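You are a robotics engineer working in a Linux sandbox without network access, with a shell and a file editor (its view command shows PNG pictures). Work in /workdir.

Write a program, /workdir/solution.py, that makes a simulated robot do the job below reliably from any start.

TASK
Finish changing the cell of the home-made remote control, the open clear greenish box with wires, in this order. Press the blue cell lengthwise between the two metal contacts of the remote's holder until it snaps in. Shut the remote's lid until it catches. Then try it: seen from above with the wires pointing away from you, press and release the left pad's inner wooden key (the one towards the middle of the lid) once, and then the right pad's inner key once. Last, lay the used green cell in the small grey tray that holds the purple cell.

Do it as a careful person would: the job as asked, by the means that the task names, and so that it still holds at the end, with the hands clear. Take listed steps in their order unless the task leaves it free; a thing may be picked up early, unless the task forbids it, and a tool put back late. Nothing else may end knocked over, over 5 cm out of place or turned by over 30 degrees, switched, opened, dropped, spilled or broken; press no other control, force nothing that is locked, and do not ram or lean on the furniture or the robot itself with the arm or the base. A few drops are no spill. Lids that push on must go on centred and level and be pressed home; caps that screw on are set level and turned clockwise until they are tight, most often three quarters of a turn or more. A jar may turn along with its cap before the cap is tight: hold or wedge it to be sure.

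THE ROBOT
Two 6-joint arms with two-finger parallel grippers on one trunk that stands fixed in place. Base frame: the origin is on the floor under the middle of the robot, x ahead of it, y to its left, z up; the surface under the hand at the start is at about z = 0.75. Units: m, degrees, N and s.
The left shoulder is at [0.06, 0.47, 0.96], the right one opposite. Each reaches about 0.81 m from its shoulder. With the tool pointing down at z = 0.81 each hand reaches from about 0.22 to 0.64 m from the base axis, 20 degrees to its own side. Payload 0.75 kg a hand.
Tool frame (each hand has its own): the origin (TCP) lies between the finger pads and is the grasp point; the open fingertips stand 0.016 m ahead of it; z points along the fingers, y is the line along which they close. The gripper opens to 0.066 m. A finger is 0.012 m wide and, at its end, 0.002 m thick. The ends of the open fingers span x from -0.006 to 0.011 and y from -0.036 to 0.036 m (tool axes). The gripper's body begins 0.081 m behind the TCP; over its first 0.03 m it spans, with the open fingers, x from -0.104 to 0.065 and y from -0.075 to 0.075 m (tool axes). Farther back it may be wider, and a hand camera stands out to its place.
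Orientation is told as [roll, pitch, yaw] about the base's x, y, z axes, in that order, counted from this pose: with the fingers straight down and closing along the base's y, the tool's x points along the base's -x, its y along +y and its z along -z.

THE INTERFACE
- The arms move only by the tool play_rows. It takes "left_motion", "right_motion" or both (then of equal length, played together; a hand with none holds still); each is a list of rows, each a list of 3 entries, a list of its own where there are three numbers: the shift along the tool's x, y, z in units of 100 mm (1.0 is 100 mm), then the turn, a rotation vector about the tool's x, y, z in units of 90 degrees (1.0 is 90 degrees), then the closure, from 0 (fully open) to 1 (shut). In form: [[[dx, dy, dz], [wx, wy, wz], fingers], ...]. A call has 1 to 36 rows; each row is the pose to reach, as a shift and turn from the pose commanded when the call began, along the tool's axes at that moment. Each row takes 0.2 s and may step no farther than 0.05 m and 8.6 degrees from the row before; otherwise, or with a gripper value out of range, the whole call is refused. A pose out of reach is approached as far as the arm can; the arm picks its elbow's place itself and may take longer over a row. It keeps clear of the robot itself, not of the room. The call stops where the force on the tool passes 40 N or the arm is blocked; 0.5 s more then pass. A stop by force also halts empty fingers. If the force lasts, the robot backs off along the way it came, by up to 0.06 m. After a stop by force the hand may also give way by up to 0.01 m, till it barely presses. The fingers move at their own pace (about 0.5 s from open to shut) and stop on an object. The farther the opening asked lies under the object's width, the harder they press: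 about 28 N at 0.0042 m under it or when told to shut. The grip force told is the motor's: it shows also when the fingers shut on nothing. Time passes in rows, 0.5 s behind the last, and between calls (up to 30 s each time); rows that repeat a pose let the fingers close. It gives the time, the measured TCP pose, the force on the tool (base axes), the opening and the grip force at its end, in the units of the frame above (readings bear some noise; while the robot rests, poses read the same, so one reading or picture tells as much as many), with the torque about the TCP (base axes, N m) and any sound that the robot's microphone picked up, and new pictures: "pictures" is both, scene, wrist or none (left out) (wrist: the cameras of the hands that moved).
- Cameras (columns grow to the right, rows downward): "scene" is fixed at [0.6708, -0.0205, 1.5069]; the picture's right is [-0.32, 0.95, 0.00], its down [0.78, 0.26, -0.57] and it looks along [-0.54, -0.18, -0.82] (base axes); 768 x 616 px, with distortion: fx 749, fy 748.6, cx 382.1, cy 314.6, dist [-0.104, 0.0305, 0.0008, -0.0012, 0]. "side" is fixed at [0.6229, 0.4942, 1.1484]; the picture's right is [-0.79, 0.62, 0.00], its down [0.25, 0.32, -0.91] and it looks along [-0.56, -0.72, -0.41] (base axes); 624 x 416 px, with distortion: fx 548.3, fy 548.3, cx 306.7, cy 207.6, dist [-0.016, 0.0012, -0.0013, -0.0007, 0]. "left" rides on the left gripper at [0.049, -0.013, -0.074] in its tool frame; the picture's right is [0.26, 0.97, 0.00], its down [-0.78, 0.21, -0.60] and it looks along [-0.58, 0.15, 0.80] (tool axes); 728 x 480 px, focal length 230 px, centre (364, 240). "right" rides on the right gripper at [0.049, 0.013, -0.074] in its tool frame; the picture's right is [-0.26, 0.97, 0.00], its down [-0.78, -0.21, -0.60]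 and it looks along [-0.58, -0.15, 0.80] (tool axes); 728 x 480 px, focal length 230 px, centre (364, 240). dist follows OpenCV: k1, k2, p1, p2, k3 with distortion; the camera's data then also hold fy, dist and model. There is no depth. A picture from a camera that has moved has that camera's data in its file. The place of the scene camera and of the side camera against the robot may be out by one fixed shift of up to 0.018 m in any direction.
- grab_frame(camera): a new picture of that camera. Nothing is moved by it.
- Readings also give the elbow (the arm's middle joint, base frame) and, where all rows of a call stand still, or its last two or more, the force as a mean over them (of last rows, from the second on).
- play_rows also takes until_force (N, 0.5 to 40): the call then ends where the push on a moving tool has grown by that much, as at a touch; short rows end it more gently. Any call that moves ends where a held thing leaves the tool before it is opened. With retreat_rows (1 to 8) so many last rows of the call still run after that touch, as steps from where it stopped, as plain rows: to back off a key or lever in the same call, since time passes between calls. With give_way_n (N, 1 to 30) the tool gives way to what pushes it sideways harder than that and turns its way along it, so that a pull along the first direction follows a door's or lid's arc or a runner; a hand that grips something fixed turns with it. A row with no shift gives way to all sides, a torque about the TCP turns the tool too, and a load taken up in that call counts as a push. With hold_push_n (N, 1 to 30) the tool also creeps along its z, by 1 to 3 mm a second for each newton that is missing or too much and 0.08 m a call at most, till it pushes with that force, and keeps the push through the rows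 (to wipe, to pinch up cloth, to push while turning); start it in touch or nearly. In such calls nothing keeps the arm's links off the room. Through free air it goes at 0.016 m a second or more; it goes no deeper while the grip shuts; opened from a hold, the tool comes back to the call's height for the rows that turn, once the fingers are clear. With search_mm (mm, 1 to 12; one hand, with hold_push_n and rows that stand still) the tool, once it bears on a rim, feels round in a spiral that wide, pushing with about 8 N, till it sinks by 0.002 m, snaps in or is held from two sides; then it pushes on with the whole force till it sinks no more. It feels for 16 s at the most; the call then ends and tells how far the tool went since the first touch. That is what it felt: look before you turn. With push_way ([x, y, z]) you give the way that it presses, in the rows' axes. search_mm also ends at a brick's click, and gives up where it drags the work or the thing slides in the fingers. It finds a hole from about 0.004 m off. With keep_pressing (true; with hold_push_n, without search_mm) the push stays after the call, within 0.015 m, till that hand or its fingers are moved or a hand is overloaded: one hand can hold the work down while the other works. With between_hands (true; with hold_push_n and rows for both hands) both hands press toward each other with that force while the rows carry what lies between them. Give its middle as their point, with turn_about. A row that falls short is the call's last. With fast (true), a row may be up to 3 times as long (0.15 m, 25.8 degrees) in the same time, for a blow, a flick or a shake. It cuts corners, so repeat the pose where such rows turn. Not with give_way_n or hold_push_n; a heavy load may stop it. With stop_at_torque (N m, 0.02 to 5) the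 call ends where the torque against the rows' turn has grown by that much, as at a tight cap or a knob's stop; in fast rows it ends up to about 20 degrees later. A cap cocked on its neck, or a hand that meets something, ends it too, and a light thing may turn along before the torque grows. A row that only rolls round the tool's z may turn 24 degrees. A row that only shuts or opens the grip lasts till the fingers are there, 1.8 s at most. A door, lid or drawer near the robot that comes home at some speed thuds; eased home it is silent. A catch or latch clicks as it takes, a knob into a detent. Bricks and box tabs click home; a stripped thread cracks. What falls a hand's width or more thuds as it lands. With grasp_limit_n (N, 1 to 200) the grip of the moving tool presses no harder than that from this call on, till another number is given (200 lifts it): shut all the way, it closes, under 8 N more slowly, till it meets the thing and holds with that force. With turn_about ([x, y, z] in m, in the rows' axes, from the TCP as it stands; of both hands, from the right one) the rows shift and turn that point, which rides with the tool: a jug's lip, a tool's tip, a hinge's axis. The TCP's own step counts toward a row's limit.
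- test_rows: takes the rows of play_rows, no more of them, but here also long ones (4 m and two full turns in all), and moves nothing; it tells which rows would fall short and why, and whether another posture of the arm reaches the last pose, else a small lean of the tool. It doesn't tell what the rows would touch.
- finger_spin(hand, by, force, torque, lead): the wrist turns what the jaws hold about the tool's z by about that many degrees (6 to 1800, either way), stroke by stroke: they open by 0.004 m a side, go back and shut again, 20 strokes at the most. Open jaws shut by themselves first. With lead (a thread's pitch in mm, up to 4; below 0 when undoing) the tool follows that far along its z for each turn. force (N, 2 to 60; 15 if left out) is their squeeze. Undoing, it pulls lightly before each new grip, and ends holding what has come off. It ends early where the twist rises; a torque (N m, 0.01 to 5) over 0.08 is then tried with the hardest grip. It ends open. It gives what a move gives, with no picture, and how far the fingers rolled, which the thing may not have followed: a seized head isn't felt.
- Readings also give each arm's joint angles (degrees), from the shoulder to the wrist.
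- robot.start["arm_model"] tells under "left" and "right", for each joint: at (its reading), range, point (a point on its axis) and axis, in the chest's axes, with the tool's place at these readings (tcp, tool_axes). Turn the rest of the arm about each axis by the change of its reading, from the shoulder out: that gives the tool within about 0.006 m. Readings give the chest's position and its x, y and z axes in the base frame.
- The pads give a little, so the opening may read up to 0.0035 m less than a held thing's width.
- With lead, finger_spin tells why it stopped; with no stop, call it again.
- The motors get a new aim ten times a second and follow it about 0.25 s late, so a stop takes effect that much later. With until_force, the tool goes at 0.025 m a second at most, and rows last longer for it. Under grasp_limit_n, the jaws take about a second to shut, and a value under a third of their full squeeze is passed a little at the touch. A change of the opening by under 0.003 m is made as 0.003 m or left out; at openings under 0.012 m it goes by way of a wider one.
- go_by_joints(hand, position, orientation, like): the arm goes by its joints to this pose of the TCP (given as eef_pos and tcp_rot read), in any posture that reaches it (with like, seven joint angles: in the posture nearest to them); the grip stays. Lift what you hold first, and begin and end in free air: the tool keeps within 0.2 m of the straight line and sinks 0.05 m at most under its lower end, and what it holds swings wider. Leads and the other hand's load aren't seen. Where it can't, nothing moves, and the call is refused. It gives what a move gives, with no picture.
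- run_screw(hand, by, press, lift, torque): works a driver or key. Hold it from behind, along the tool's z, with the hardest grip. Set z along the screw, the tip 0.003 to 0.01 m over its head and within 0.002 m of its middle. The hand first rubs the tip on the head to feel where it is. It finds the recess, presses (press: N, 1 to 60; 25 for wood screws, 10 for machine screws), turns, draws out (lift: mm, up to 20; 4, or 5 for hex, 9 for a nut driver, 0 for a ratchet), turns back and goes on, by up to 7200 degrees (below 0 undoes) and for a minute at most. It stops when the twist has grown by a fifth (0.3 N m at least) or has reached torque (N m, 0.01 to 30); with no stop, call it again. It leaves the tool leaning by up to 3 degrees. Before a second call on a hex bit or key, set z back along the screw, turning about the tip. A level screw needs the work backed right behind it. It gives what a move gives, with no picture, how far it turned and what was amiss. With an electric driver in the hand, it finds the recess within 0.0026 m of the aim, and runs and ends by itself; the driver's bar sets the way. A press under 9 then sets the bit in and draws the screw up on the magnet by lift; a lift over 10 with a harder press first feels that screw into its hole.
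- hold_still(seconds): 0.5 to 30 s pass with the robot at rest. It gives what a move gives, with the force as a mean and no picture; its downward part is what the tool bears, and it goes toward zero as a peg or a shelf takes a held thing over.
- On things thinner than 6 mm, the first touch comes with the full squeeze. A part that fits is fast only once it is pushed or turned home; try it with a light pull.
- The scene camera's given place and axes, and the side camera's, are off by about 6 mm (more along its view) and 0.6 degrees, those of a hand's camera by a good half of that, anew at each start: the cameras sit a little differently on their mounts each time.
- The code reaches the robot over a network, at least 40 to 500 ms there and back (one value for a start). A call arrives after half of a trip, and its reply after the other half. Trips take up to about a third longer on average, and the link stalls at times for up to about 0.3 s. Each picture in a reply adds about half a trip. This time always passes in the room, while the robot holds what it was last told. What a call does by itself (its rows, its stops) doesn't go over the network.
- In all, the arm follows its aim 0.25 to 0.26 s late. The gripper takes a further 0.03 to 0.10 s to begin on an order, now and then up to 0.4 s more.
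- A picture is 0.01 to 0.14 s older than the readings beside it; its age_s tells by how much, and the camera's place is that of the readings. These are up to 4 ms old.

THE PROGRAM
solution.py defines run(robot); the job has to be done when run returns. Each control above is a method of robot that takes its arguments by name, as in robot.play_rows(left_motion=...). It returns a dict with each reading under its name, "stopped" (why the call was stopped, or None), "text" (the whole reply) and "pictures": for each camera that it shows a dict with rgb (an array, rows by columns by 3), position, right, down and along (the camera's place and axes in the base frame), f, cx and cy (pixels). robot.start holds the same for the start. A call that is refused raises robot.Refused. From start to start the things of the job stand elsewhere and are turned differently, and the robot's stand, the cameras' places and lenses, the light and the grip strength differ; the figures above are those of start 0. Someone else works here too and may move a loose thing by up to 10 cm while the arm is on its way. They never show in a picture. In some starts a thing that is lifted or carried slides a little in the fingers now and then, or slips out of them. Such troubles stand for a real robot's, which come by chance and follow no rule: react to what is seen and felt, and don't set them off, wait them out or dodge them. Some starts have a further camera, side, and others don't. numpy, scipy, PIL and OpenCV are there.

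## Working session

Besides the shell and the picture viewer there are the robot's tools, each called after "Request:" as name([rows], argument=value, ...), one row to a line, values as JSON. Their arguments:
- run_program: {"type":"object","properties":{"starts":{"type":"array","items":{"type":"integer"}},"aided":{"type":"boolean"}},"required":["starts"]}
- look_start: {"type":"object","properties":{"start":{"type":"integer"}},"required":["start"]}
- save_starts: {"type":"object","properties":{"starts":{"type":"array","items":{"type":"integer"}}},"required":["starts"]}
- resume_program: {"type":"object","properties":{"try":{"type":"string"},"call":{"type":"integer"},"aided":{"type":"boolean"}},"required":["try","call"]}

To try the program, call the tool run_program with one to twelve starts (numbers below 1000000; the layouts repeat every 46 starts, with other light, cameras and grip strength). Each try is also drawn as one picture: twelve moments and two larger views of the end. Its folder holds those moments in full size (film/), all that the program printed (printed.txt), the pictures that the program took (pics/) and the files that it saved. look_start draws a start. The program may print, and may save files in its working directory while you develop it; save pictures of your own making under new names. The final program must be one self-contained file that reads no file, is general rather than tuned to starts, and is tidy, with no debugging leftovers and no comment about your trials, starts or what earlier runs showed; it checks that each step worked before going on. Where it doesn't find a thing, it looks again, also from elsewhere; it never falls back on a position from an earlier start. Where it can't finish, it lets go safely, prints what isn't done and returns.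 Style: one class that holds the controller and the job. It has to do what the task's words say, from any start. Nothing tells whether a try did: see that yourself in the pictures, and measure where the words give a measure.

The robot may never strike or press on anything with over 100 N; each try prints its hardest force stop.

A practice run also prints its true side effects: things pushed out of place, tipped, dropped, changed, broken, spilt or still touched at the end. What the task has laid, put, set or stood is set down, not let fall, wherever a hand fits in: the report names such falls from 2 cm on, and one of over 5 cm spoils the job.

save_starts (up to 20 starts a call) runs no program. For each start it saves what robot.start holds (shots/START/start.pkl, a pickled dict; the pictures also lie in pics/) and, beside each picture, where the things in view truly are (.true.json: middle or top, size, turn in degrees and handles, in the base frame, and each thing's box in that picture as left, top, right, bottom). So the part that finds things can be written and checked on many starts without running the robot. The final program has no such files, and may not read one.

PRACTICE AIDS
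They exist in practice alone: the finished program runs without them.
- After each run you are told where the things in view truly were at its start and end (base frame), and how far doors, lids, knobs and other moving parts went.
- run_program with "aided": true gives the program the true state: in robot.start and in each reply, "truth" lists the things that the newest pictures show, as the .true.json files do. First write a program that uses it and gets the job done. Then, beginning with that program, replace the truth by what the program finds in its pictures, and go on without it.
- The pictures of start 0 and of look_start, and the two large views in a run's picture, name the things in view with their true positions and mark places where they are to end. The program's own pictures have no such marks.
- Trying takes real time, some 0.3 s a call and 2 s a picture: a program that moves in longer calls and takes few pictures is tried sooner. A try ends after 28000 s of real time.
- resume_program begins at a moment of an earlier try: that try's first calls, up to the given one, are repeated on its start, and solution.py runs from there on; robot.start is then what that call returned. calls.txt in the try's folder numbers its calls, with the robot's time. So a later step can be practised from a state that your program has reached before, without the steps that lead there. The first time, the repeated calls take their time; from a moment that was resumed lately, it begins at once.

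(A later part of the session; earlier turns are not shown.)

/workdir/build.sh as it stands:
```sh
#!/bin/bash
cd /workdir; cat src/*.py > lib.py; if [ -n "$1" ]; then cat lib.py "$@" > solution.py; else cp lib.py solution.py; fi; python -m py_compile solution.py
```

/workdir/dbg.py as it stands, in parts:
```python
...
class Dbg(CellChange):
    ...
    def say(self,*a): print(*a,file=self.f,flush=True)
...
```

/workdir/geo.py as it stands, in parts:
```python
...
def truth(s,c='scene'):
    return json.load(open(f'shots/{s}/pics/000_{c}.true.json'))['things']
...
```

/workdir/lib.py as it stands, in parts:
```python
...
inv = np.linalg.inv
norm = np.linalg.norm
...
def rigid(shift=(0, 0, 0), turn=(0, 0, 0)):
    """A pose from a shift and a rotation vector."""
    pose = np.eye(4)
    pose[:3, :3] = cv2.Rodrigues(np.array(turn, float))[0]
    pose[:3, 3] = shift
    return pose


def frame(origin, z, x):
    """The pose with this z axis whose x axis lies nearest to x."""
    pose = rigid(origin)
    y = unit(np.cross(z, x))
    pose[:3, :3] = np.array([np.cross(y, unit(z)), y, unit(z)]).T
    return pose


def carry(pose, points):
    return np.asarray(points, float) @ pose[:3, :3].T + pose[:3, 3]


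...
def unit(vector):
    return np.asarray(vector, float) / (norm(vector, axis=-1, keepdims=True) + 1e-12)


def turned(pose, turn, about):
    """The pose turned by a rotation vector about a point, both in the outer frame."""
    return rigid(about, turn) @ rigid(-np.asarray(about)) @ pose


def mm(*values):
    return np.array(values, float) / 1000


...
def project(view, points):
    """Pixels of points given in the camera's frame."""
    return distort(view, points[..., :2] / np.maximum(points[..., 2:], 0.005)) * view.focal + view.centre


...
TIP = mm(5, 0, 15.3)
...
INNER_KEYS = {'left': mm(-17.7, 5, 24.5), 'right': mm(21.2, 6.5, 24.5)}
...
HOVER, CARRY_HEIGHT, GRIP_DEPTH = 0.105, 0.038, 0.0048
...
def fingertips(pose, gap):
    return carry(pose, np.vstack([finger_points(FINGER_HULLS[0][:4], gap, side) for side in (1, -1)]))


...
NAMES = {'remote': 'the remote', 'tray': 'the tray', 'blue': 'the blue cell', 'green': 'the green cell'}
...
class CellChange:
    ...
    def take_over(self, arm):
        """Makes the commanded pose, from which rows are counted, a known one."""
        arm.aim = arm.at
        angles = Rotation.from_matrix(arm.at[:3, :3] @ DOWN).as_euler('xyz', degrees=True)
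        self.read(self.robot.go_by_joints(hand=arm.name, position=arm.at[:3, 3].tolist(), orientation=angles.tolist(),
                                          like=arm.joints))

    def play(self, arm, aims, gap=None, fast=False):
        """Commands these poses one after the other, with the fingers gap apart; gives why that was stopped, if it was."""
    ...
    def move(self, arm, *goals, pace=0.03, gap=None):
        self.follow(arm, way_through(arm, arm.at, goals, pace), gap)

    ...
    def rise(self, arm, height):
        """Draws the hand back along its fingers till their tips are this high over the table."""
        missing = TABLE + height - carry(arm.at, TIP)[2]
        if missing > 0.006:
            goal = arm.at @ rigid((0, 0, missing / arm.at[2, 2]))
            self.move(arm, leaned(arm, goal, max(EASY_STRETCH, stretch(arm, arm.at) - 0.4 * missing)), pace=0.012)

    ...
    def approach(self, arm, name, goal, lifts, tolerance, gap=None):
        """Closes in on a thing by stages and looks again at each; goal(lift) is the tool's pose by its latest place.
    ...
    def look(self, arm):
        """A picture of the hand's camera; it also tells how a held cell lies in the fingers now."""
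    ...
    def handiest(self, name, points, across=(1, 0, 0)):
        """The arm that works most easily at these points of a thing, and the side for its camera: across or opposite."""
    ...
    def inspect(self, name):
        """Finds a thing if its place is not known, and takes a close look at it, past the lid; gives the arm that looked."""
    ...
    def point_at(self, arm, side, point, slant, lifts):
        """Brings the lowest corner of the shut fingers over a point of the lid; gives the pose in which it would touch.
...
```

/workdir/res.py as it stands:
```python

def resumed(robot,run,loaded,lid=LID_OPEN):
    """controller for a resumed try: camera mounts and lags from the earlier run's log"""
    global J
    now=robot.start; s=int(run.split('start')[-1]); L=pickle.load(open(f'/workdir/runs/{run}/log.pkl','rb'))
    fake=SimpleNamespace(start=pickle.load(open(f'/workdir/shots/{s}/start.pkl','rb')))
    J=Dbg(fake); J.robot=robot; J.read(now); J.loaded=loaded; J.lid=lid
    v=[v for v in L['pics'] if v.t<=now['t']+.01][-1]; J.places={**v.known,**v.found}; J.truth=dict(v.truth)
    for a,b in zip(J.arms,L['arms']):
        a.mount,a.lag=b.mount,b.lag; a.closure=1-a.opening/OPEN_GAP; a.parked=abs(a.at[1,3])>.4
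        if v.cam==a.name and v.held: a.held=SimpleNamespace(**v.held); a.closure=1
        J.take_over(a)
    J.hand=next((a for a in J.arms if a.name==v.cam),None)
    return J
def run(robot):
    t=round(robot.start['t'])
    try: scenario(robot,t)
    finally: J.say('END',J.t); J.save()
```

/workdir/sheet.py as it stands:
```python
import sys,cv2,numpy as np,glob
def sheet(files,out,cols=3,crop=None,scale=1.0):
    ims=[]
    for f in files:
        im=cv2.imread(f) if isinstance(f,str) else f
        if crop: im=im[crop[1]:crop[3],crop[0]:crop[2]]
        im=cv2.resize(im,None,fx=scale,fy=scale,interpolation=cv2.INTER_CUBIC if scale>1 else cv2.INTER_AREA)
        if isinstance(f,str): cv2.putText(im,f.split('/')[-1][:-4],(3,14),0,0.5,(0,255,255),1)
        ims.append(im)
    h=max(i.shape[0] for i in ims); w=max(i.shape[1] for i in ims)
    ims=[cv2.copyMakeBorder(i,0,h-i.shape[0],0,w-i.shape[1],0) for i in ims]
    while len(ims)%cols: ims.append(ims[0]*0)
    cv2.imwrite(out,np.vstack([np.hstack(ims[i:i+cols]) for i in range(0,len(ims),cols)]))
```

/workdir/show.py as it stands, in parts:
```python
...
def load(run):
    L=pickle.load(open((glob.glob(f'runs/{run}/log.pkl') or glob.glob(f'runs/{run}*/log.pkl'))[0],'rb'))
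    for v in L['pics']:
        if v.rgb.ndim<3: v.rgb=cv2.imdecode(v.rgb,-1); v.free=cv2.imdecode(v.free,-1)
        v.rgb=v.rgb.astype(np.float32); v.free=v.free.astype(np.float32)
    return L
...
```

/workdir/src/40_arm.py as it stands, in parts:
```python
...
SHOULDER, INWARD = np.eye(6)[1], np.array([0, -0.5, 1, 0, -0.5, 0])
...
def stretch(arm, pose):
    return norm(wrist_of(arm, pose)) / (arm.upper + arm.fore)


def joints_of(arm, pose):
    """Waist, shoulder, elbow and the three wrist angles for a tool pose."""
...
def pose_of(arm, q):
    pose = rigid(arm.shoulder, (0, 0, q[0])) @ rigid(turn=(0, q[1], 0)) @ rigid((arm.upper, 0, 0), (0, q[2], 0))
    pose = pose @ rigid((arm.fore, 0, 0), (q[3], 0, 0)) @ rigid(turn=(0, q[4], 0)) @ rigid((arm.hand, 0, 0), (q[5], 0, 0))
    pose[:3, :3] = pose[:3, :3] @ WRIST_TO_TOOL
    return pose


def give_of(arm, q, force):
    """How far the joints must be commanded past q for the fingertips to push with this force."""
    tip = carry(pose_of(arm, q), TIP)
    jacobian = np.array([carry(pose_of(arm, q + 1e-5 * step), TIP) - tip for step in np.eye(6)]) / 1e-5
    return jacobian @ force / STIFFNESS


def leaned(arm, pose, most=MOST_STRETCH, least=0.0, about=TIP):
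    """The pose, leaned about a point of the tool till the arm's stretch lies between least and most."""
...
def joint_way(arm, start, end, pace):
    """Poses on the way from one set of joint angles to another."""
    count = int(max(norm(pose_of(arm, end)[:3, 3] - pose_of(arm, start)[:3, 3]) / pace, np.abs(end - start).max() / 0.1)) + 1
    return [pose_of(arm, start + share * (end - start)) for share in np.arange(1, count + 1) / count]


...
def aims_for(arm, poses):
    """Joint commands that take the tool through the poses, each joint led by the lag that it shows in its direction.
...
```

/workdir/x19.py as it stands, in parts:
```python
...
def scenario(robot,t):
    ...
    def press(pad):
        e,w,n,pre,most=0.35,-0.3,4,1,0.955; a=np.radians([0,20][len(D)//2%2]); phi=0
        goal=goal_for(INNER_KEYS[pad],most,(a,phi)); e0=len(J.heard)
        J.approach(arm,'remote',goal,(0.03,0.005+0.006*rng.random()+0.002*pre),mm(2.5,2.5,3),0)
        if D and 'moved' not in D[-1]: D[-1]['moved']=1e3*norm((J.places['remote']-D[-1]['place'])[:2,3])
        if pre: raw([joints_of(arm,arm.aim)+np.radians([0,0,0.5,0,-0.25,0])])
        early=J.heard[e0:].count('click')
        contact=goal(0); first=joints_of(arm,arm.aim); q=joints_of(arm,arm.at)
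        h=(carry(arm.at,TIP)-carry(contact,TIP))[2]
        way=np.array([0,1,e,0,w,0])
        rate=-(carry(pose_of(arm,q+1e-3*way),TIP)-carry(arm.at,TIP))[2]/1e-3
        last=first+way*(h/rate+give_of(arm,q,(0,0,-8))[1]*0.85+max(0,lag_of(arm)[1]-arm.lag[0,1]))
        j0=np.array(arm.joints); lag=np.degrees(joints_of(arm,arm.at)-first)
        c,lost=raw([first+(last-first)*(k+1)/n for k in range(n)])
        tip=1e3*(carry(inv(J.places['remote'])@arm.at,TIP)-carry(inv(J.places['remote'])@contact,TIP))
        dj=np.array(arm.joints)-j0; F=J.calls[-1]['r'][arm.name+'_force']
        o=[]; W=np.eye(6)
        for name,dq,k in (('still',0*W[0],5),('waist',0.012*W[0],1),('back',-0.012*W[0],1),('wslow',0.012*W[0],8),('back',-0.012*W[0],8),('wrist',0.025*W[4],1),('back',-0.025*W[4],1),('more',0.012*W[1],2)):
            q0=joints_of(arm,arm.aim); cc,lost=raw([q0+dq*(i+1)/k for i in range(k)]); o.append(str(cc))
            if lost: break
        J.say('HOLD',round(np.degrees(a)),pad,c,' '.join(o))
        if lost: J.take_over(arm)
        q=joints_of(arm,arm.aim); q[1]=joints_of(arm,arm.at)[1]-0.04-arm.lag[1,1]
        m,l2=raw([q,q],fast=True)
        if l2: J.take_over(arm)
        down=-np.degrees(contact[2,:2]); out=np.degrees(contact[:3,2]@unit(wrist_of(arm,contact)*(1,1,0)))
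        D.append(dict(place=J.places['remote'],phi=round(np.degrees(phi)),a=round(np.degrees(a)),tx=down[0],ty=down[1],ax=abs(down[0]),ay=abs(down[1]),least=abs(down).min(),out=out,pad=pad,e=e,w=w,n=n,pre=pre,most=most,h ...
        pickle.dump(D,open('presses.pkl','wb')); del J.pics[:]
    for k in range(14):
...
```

```bash
cd /workdir; cat > x20.py <<'EOF'


RUNS={295:'045_start16',129:'045_start39',168:'045_start4'}
def scenario(robot,t):
    run=RUNS[min(RUNS,key=lambda k:abs(k-t))]
    J=resumed(robot,run,True,0.0); J.missing=set(NAMES)-set(J.places); arm=J.hand
    side=J.handiest('remote',list(INNER_KEYS.values()))[1]
    def raw(qs,**k):
        e=len(J.heard); st=J.play(arm,[pose_of(arm,q) for q in qs],**k)
        return J.heard[e:].count('click'),bool(st)
    home=J.places['remote'].copy(); rng=np.random.default_rng(t); D=[]
    def drag_back():
        d=(home-J.places['remote'])[:3,3]*(1,1,0)
        if norm(d)<0.02: return
        goal=J.point_at(arm,side,mm(2,5,16),0,(0.03,0.016))
        J.move(arm,goal,pace=0.004); J.move(arm,leaned(arm,rigid(1.3*d)@goal,0.95),pace=0.005)
        J.places['remote']=rigid(d)@J.places['remote']; J.rise(arm,0.07); J.inspect('remote')
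    def jump():
        q=np.where(SHOULDER,joints_of(arm,arm.at)-arm.lag[1]-0.04,joints_of(arm,arm.aim))
        return raw([q,q],fast=True)[0]
    def flags():
        J.look(arm); return sum(v['now'] for k,v in J.truth.items() if 'small motor flag' in k)
    def stepwise(pad):
        contact=J.point_at(arm,side,INNER_KEYS[pad],0,(0.03,0.007))
        q=joints_of(arm,arm.aim); out=[]; base=inv(J.places['remote']); first=None; f0=flags()
        for k in range(45):
            q=q+0.001*SHOULDER*(1 if carry(base@arm.at,TIP)[2]<0.029 else 3)
            c,_=raw([q]); z=1e3*fingertips(base@arm.at,0)[:,2].min()
            if c:
                first=k if first is None else first
                f1=flags(); f2=flags(); out.append('k%d z%.2f c%d key%.4f fl%.0f,%.0f'%(k,z,c,J.truth[pad+' pad inner key']['now'],f1-f0,f2-f1))
            if first is not None and k>first+7: break
        J.say('STEP',pad,out,'endz %.2f'%z,'rel',jump())
    GAP=0.02
    def rock_pose(key,u,s,tilt,lean,lift=0):
        y=-u*np.cos(tilt)+(0,0,np.sin(tilt)); z=-u*np.sin(tilt)-(0,0,np.cos(tilt))
        pose=turned(frame((0,0,0),z,s*np.cross(y,z)),lean*y,(0,0,0))
        c=fingertips(pose,GAP); w=np.exp(-c[:,2]/0.001)
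        return J.places['remote']@rigid(key*(1,1,0)+u*(GAP+0.001)+(0,0,0.02+lift)-w@c/w.sum())@pose
    def rock(pad,steps):
        key=INNER_KEYS[pad]; T0,T1=np.radians([22,6]); R=J.places['remote'][:3,:3]
        o=R.T@unit((J.places['remote'][:3,3]-arm.shoulder)*(1,1,0))
        us=[np.array([np.cos(a)*(1 if pad=='left' else -1),np.sin(a),0]) for a in np.radians(range(-60,61,10))]
        u=min(us,key=lambda u:abs(u@o+0.25))
        s=min((1,-1),key=lambda s:abs(joints_of(arm,leaned(arm,rock_pose(key,u,s,T1,0)))[5]))
        sg=min((1,-1),key=lambda g:stretch(arm,rock_pose(key,u,s,T1,0.3*g)))
        b1=next(b for b in np.radians(range(10,50)) if stretch(arm,rock_pose(key,u,s,T1,sg*b))<0.958)
        q1=joints_of(arm,rock_pose(key,u,s,T1,sg*b1))[1]
        def at(share,lift=0):
            tilt=T0+share*(T1-T0)
            b=next(b for b in b1+np.radians(np.arange(0,30,0.1)) if joints_of(arm,rock_pose(key,u,s,tilt,sg*b))[1]<=q1-0.01*(1-share)+1e-5)
            return rock_pose(key,u,s,tilt,sg*b,lift)
        e0=len(J.heard)
        J.approach(arm,'remote',lambda lift:at(0,lift),(0.03,0.009),mm(2.5,2.5,3),GAP)
        if D and 'moved' not in D[-1]: D[-1]['moved']=1e3*norm((J.places['remote']-D[-1]['place'])[:2,3])
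        early=J.heard[e0:].count('click')
        n=16 if steps else int(rng.choice([4,8])); F=rng.choice([5,9])
        down=joint_way(arm,joints_of(arm,arm.at),joints_of(arm,at(0)),0.004)
        way=[at((k+1)/n) for k in range(n)]
        aims=aims_for(arm,down+way)[0]; turn=len(aims_for(arm,down)[0])
        give=give_of(arm,joints_of(arm,at(0.5)),(0,0,-F))
        c0,l0=raw(aims[:turn]+[aims[turn-1]+h*give for h in (0.5,1)])
        tip0=1e3*fingertips(inv(J.places['remote'])@arm.at,GAP)[:,2].reshape(2,4).min(1)
        if steps:
            cs=[raw([q+give])[0] for q in aims[turn:]]; c=sum(cs); lost=False
        else: c,lost=raw([q+give for q in aims[turn:]]); cs=None
        tip1=1e3*fingertips(inv(J.places['remote'])@arm.at,GAP)[:,2].reshape(2,4).min(1)
        m=jump()
        J.say('ROCK',pad,n,F,'land',c0,'c',c,cs,'rel',m,tip0,tip1,'b %.0f'%np.degrees(b1),u)
        D.append(dict(place=J.places['remote'],pad=pad,n=n,F=F,c=c+c0,c0=c0,m=m,lost=lost or l0,early=early))
        pickle.dump(D,open('presses.pkl','wb'))
    def safely(f,*a):
        try: drag_back(); f(*a)
        except (RuntimeError,robot.Refused,StopIteration) as e: J.say('ERR',repr(e)); J.take_over(arm); J.rise(arm,HOVER); J.inspect('remote')
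        del J.pics[:]
    for k in range(8):
        for pad in ('left','right'): safely(stepwise,pad)
    for k in range(16):
        for pad in ('left','right'): safely(rock,pad,k%4==0)
EOF
./build.sh dbg.py res.py x20.py
```

```text
(no output)
```

Request:
resume_program(try="045_start39", call=110, aided=true)

```text
start 39: the program ran to its end; ended at 943 s after 901 calls; force stops 0; side effects: none; picture: runs/046_start39/film.png
truly, at the start (base frame, m): remote control middle [0.473, -0.072, 0.76], turned 134.0 degrees; remote control lid middle [0.518, -0.03, 0.792], turned to 120.2 degrees (shut 0.0, open 125.0); left pad inner key middle [0.535, -0.038, 0.795], slid to -0.0 (shut 0.0, open 0.002); right pad inner key middle [0.508, -0.008, 0.797], slid to -0.0 (shut 0.0, open 0.002); lithium cell middle [0.35, -0.014, 0.757], turned -96.0 degrees; cell tray top [0.44, 0.05, 0.753], turned -90.0 degrees; lithium cell middle [0.4, -0.22, 0.757], turned -90.0 degrees; right pad forward key middle [0.504, 0.006, 0.809], slid to -0.0 (shut 0.0, open 0.002); right pad outer key middle [0.491, 0.01, 0.796], slid to -0.0 (shut 0.0, open 0.002); lithium cell middle [0.464, 0.05, 0.761], turned -89.0 degrees; cell tray middle [0.44, 0.05, 0.757], turned -90.0 degrees; green and black wire middle [0.334, -0.135, 0.753]; blue and red wire middle [0.334, -0.133, 0.753]; far small motor middle [0.398, -0.127, 0.758], turned -48.0 degrees; blue and red wire middle [0.369, -0.125, 0.753]; far small motor flag middle [0.402, -0.123, 0.758], turned to -0.0 degrees (shut 0.0, open 360.0)
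truly, at the end (base frame, m): remote control middle [0.48, -0.076, 0.76], turned 135.0 degrees; remote control lid middle [0.482, -0.075, 0.77], turned to -0.0 degrees (shut 0.0, open 125.0); left pad inner key middle [0.49, -0.092, 0.775], slid to -0.0 (shut 0.0, open 0.002); right pad inner key middle [0.46, -0.065, 0.775], slid to -0.0 (shut 0.0, open 0.002); lithium cell middle [0.35, -0.014, 0.757], turned -96.0 degrees; cell tray top [0.44, 0.05, 0.753], turned -90.0 degrees; right pad reverse key middle [0.461, -0.047, 0.775], slid to -0.0 (shut 0.0, open 0.002); right pad forward key middle [0.441, -0.066, 0.775], slid to -0.0 (shut 0.0, open 0.002); left pad reverse key middle [0.508, -0.093, 0.775], slid to -0.0 (shut 0.0, open 0.002); right pad outer key middle [0.442, -0.047, 0.775], slid to -0.0 (shut 0.0, open 0.002); left pad forward key middle [0.489, -0.112, 0.775], slid to -0.0 (shut 0.0, open 0.002); lithium cell middle [0.495, -0.06, 0.759], turned 134.0 degrees; left pad outer key middle [0.508, -0.113, 0.775], slid to -0.0 (shut 0.0, open 0.002); near small motor flag middle [0.397, -0.047, 0.758], turned to 3114794.7 degrees (shut 0.0, open 360.0); near small motor middle [0.394, -0.05, 0.758], turned -44.0 degrees; far gear motor flag middle [0.397, -0.107, 0.755], turned to -0.1 degrees (shut 0.0, open 360.0)
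truly, parts that move: remote control lid turns from 0 (shut) to 125 (open) degrees: 120.2 at the start, -0 to 121.5 on the way, -0 at the end; left pad inner key slides from 0 (shut) to 2 (open) mm: -0 at the start, -0 to 1.5 on the way, -0 at the end; right pad inner key slides from 0 (shut) to 2 (open) mm: -0 at the start, -0 to 1.5 on the way, -0 at the end; right pad forward key slides from 0 (shut) to 2 (open) mm: -0 at the start, -0 to -0 on the way, -0 at the end; right pad outer key slides from 0 (shut) to 2 (open) mm: -0 at the start, -0 to -0 on the way, -0 at the end; far small motor flag turns from 0 (shut) to 360 (open) degrees: -0 at the start, -0.1 to 3.15308e+06 on the way, 3.15308e+06 at the end; far gear motor flag turns from 0 (shut) to 360 (open) degrees: -0 at the start, -0.1 to -0 on the way, -0.1 at the end; left pad forward key slides from 0 (shut) to 2 (open) mm: -0 at the start, -0 to -0 on the way, -0 at the end
```

```bash
cd /workdir; grep -E "STEP|ROCK|ERR" runs/046_start39/log.txt | cut -c1-210
```

```text
STEP left ['k7 z24.29 c2 key0.0015 fl0,0'] endz 24.09 rel 0
STEP right ['k4 z24.59 c2 key0.0013 fl0,0', 'k10 z24.79 c4 key0.0015 fl0,0'] endz 24.78 rel 0
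STEP left ['k13 z24.74 c2 key0.0010 fl0,0'] endz 23.91 rel 0
STEP right ['k13 z24.62 c2 key0.0015 fl0,0'] endz 24.33 rel 0
STEP left ['k8 z24.53 c2 key0.0013 fl0,0'] endz 24.23 rel 0
STEP right ['k11 z24.81 c2 key0.0013 fl0,0'] endz 24.52 rel 0
STEP left ['k7 z24.54 c2 key0.0012 fl0,0'] endz 24.13 rel 0
STEP right ['k8 z25.30 c2 key0.0008 fl0,0'] endz 24.30 rel 0
STEP left ['k5 z25.13 c2 key0.0010 fl0,0'] endz 24.33 rel 0
STEP right ['k8 z24.71 c2 key0.0011 fl0,0'] endz 24.40 rel 2
STEP left ['k10 z24.31 c2 key0.0015 fl0,0'] endz 24.12 rel 0
STEP right ['k5 z24.80 c2 key0.0015 fl0,0'] endz 24.51 rel 0
STEP left ['k4 z24.85 c2 key0.0010 fl0,0', 'k6 z25.14 c4 key0.0006 fl0,0', 'k9 z25.14 c2 key0.0010 fl0,0'] endz 24.54 rel 0
STEP right ['k8 z25.71 c2 key0.0009 fl0,0'] endz 24.81 rel 0
STEP left ['k7 z24.43 c2 key0.0015 fl0,0'] endz 24.33 rel 0
STEP right ['k8 z24.76 c2 key0.0014 fl0,0'] endz 24.55 rel 0
ROCK left 16 9 land 0 c 2 [0, 0, 0, 0, 0, 0, 0, 0, 0, 0, 2, 0, 0, 0, 0, 0] rel 0 [20.8 28.9] [23.6 26. ] b 10 [0.9 0.3 0. ]
ROCK right 16 5 land 0 c 2 [0, 0, 0, 0, 0, 0, 0, 0, 0, 0, 0, 2, 0, 0, 0, 0] rel 0 [28.9 20.6] [20.9 18.5] b 10 [-1.   0.2  0. ]
ROCK left 4 5 land 0 c 2 None rel 0 [20.6 28.9] [23.8 26.3] b 10 [0.9 0.3 0. ]
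ROCK right 8 9 land 0 c 2 None rel 0 [29.3 20.9] [21.4 19. ] b 10 [-1.   0.2  0. ]
ROCK left 8 9 land 0 c 2 None rel 0 [20.5 28.8] [23.7 26.1] b 10 [0.9 0.3 0. ]
ROCK right 4 9 land 0 c 2 None rel 0 [28.8 20.4] [21.3 18.7] b 10 [-1.   0.2  0. ]
ROCK left 4 9 land 0 c 2 None rel 0 [20.6 29. ] [23.6 26.2] b 10 [0.9 0.3 0. ]
ROCK right 4 9 land 0 c 2 None rel 0 [28.5 20.2] [20.9 18.4] b 10 [-1.   0.2  0. ]
ROCK left 16 9 land 0 c 2 [0, 0, 0, 0, 0, 0, 0, 0, 0, 0, 0, 2, 0, 0, 0, 0] rel 0 [20.6 28.9] [23.9 26.4] b 10 [0.9 0.3 0. ]
ROCK right 16 5 land 0 c 2 [0, 0, 0, 0, 0, 0, 0, 0, 0, 0, 0, 2, 0, 0, 0, 0] rel 0 [28.9 20.6] [21.1 18.5] b 10 [-1.   0.2  0. ]
ROCK left 8 9 land 0 c 2 None rel 0 [20.5 28.8] [23.5 26.1] b 10 [0.9 0.3 0. ]
ROCK right 8 5 land 0 c 2 None rel 0 [29.  20.7] [21.2 18.8] b 10 [-1.   0.2  0. ]
ROCK left 8 5 land 0 c 2 None rel 0 [20.9 29.3] [23.9 26.5] b 10 [0.9 0.3 0. ]
ROCK right 8 9 land 0 c 2 None rel 0 [28.3 20.1] [21.1 18.7] b 10 [-1.   0.2  0. ]
ROCK left 8 5 land 0 c 2 None rel 0 [20.8 29.2] [23.7 26.3] b 10 [0.9 0.3 0. ]
ROCK right 8 9 land 0 c 2 None rel 0 [28.3 20. ] [20.9 18.6] b 10 [-1.   0.2  0. ]
ROCK left 16 9 land 0 c 2 [0, 0, 0, 0, 0, 0, 0, 0, 0, 0, 2, 0, 0, 0, 0, 0] rel 0 [20.7 29. ] [23.9 26.4] b 10 [0.9 0.3 0. ]
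ROCK right 16 9 land 0 c 2 [0, 0, 0, 0, 0, 0, 0, 0, 0, 0, 2, 0, 0, 0, 0, 0] rel 0 [28.8 20.4] [21.2 18.7] b 10 [-1.   0.2  0. ]
ROCK left 4 9 land 0 c 2 None rel 0 [20.3 28.7] [23.5 26.1] b 10 [0.9 0.3 0. ]
ROCK right 8 9 land 0 c 2 None rel 0 [28.6 20.3] [21.1 18.6] b 10 [-1.   0.2  0. ]
ROCK left 8 5 land 0 c 2 None rel 0 [20.9 29.2] [23.7 26.4] b 10 [0.9 0.3 0. ]
ROCK right 4 5 land 0 c 2 None rel 0 [28.5 20.1] [20.6 18.1] b 10 [-1.   0.2  0. ]
ROCK left 4 9 land 0 c 2 None rel 0 [20.7 29.1] [23.7 26.4] b 10 [0.9 0.3 0. ]
ROCK right 4 5 land 0 c 2 None rel 0 [28.9 20.6] [21.7 19.1] b 10 [-1.   0.2  0. ]
ROCK left 16 9 land 0 c 2 [0, 0, 0, 0, 0, 0, 0, 0, 0, 0, 0, 2, 0, 0, 0, 0] rel 0 [21.  29.4] [23.9 26.6] b 10 [0.9 0.3 0. ]
ROCK right 16 9 land 0 c 2 [0, 0, 0, 0, 0, 0, 0, 0, 0, 0, 2, 0, 0, 0, 0, 0] rel 0 [28.8 20.4] [21.  18.4] b 10 [-1.   0.2  0. ]
ROCK left 8 9 land 0 c 2 None rel 0 [20.4 28.8] [23.2 25.9] b 10 [0.9 0.3 0. ]
ROCK right 8 5 land 0 c 2 None rel 0 [28.6 20.4] [21.2 18.8] b 10 [-1.   0.2  0. ]
ROCK left 4 9 land 0 c 2 None rel 0 [20.8 29.2] [23.8 26.5] b 10 [0.9 0.3 0. ]
ROCK right 4 9 land 0 c 2 None rel 0 [29.1 20.6] [21.2 18.6] b 10 [-1.   0.2  0. ]
ROCK left 4 5 land 0 c 2 None rel 0 [20.9 29.1] [23.6 26.3] b 10 [0.9 0.3 0. ]
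ROCK right 4 9 land 0 c 2 None rel 0 [28.8 20.3] [21.1 18.5] b 10 [-1.   0.2  0. ]
```

```bash
cd /workdir
cat show.py; grep -E "^ +[0-9]+ (left|right) remote" runs/045_start4/log.txt | tail -8 | cut -c1-120; python3 - <<'EOF'
import pickle,cv2,numpy as np
from lib import *
L=pickle.load(open('/workdir/runs/045_start4/log.pkl','rb')); ims=[]
L2=pickle.load(open('/workdir/runs/045_start38/log.pkl','rb'))
for LL in (L,L2):
  vs=[v for v in LL['pics'] if v.lid==0 and 'remote' in v.found][:2]
  for v in vs:
    im=cv2.imdecode(v.rgb,1); P=v.found['remote']; c=project(v,carry(inv(v.pose)@P,[mm(0,0,20)]))[0]
    x,y=int(c[0]),int(c[1]); im=cv2.copyMakeBorder(im,200,200,200,200,0)[y+200-90:y+200+90,x+200-130:x+200+130]
    ims.append(cv2.resize(im[...,::-1],None,fx=2.6,fy=2.6,interpolation=cv2.INTER_CUBIC))
cv2.imwrite('v/a.png',np.vstack([np.hstack(ims[:2]),np.hstack(ims[2:])]))
EOF
```

```text
from lib import *
import pickle,sys,glob
from sheet import sheet
np.set_printoptions(precision=1,suppress=True,linewidth=200)
def load(run):
    L=pickle.load(open((glob.glob(f'runs/{run}/log.pkl') or glob.glob(f'runs/{run}*/log.pkl'))[0],'rb'))
    for v in L['pics']:
        if v.rgb.ndim<3: v.rgb=cv2.imdecode(v.rgb,-1); v.free=cv2.imdecode(v.free,-1)
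        v.rgb=v.rgb.astype(np.float32); v.free=v.free.astype(np.float32)
    return L
def pic(v,crop=None,k=2,cell=True,pts=None):
    x0,y0,x1,y1=crop or (0,0,*v.rgb.shape[1::-1]); x0=max(x0,0); y0=max(y0,0)
    im=cv2.resize(np.ascontiguousarray(v.rgb[y0:y1,x0:x1,::-1]).astype(np.uint8),None,fx=k,fy=k,interpolation=cv2.INTER_CUBIC)
    P=[]
    if cell:
        for C in [c for n,c in getattr(v,'found',{}).items() if n in HUES]+([v.tool@v.inhand] if hasattr(v,'inhand') else []): P+=list(cell_outline(v,inv(v.pose)@C)[0])
        for n,T in getattr(v,'found',{}).items():
            if n not in HUES: P+=list(project(v,carry(inv(v.pose)@T,mm(*rim_of(-49.4,47.9,-36.9,32.6,14)) if n=='remote' else mm(*rim_of(-42,42,-37,37,14)))))
    if pts is not None: P+=list(project(v,carry(inv(v.pose),pts)))
    for p in P:
        ok=sample(v.free,p[None])[0]>.99
        cv2.circle(im,tuple(((p-[x0,y0]+.5)*k-.5).round().astype(int).tolist()),1,(0,255,255) if ok else (0,0,255),-1)
    cv2.putText(im,f'{v.n} {v.tag}',(3,14),0,.5,(255,255,255),1)
    return im
if __name__=='__main__':
    P=load(sys.argv[1])['pics']; ns=[int(a) for a in sys.argv[2:]]
    sheet([pic(P[n],(130,40,600,400) if P[n].cam in HANDS else None,1.1 if P[n].cam in HANDS else .66) for n in ns],'v/a.png',min(3,len(ns)))
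   42 right remote [0.78] 0.1s d[ 0.5  1.3 -6.3] tip[ 1.6 14.3 71. ] lid 2 rc [ 336 -129] 102
   43 right remote [0.75] 0.1s d[ 1.  -1.9 -1.5] tip[ 4.5 25.9 44.2] lid 2 rc [ 336 -129] 102
   44 right remote [0.72] 0.1s d[ 0.6  0.3 -0. ] tip[ 2.8 26.3 30.3] lid 2 rc [ 336 -129] 102
   45 right remote [0.77] 0.1s d[ 0.7  2.2 -0.7] tip[ 4.6 21.6 57.2] lid -0 rc [ 337 -127] 102
   46 right remote [0.73] 0.1s d[ 2.  -0.3 -0.8] tip[-11.4   5.8  60.1] lid -0 rc [ 337 -127] 102
   47 right remote [0.67] 0.1s d[ 0.6 -0.3 -0.1] tip[-12.6   4.5  34.7] lid -0 rc [ 337 -127] 102
   48 right remote [0.76] 0.1s d[-1.6 -0.1  0.5] tip[26.4  4.2 53.6] lid -0 rc [ 337 -127] 102
   49 right remote [0.69] 0.1s d[ 0.4 -0.  -0.2] tip[26.8  5.9 34.7] lid -0 rc [ 337 -127] 102
```

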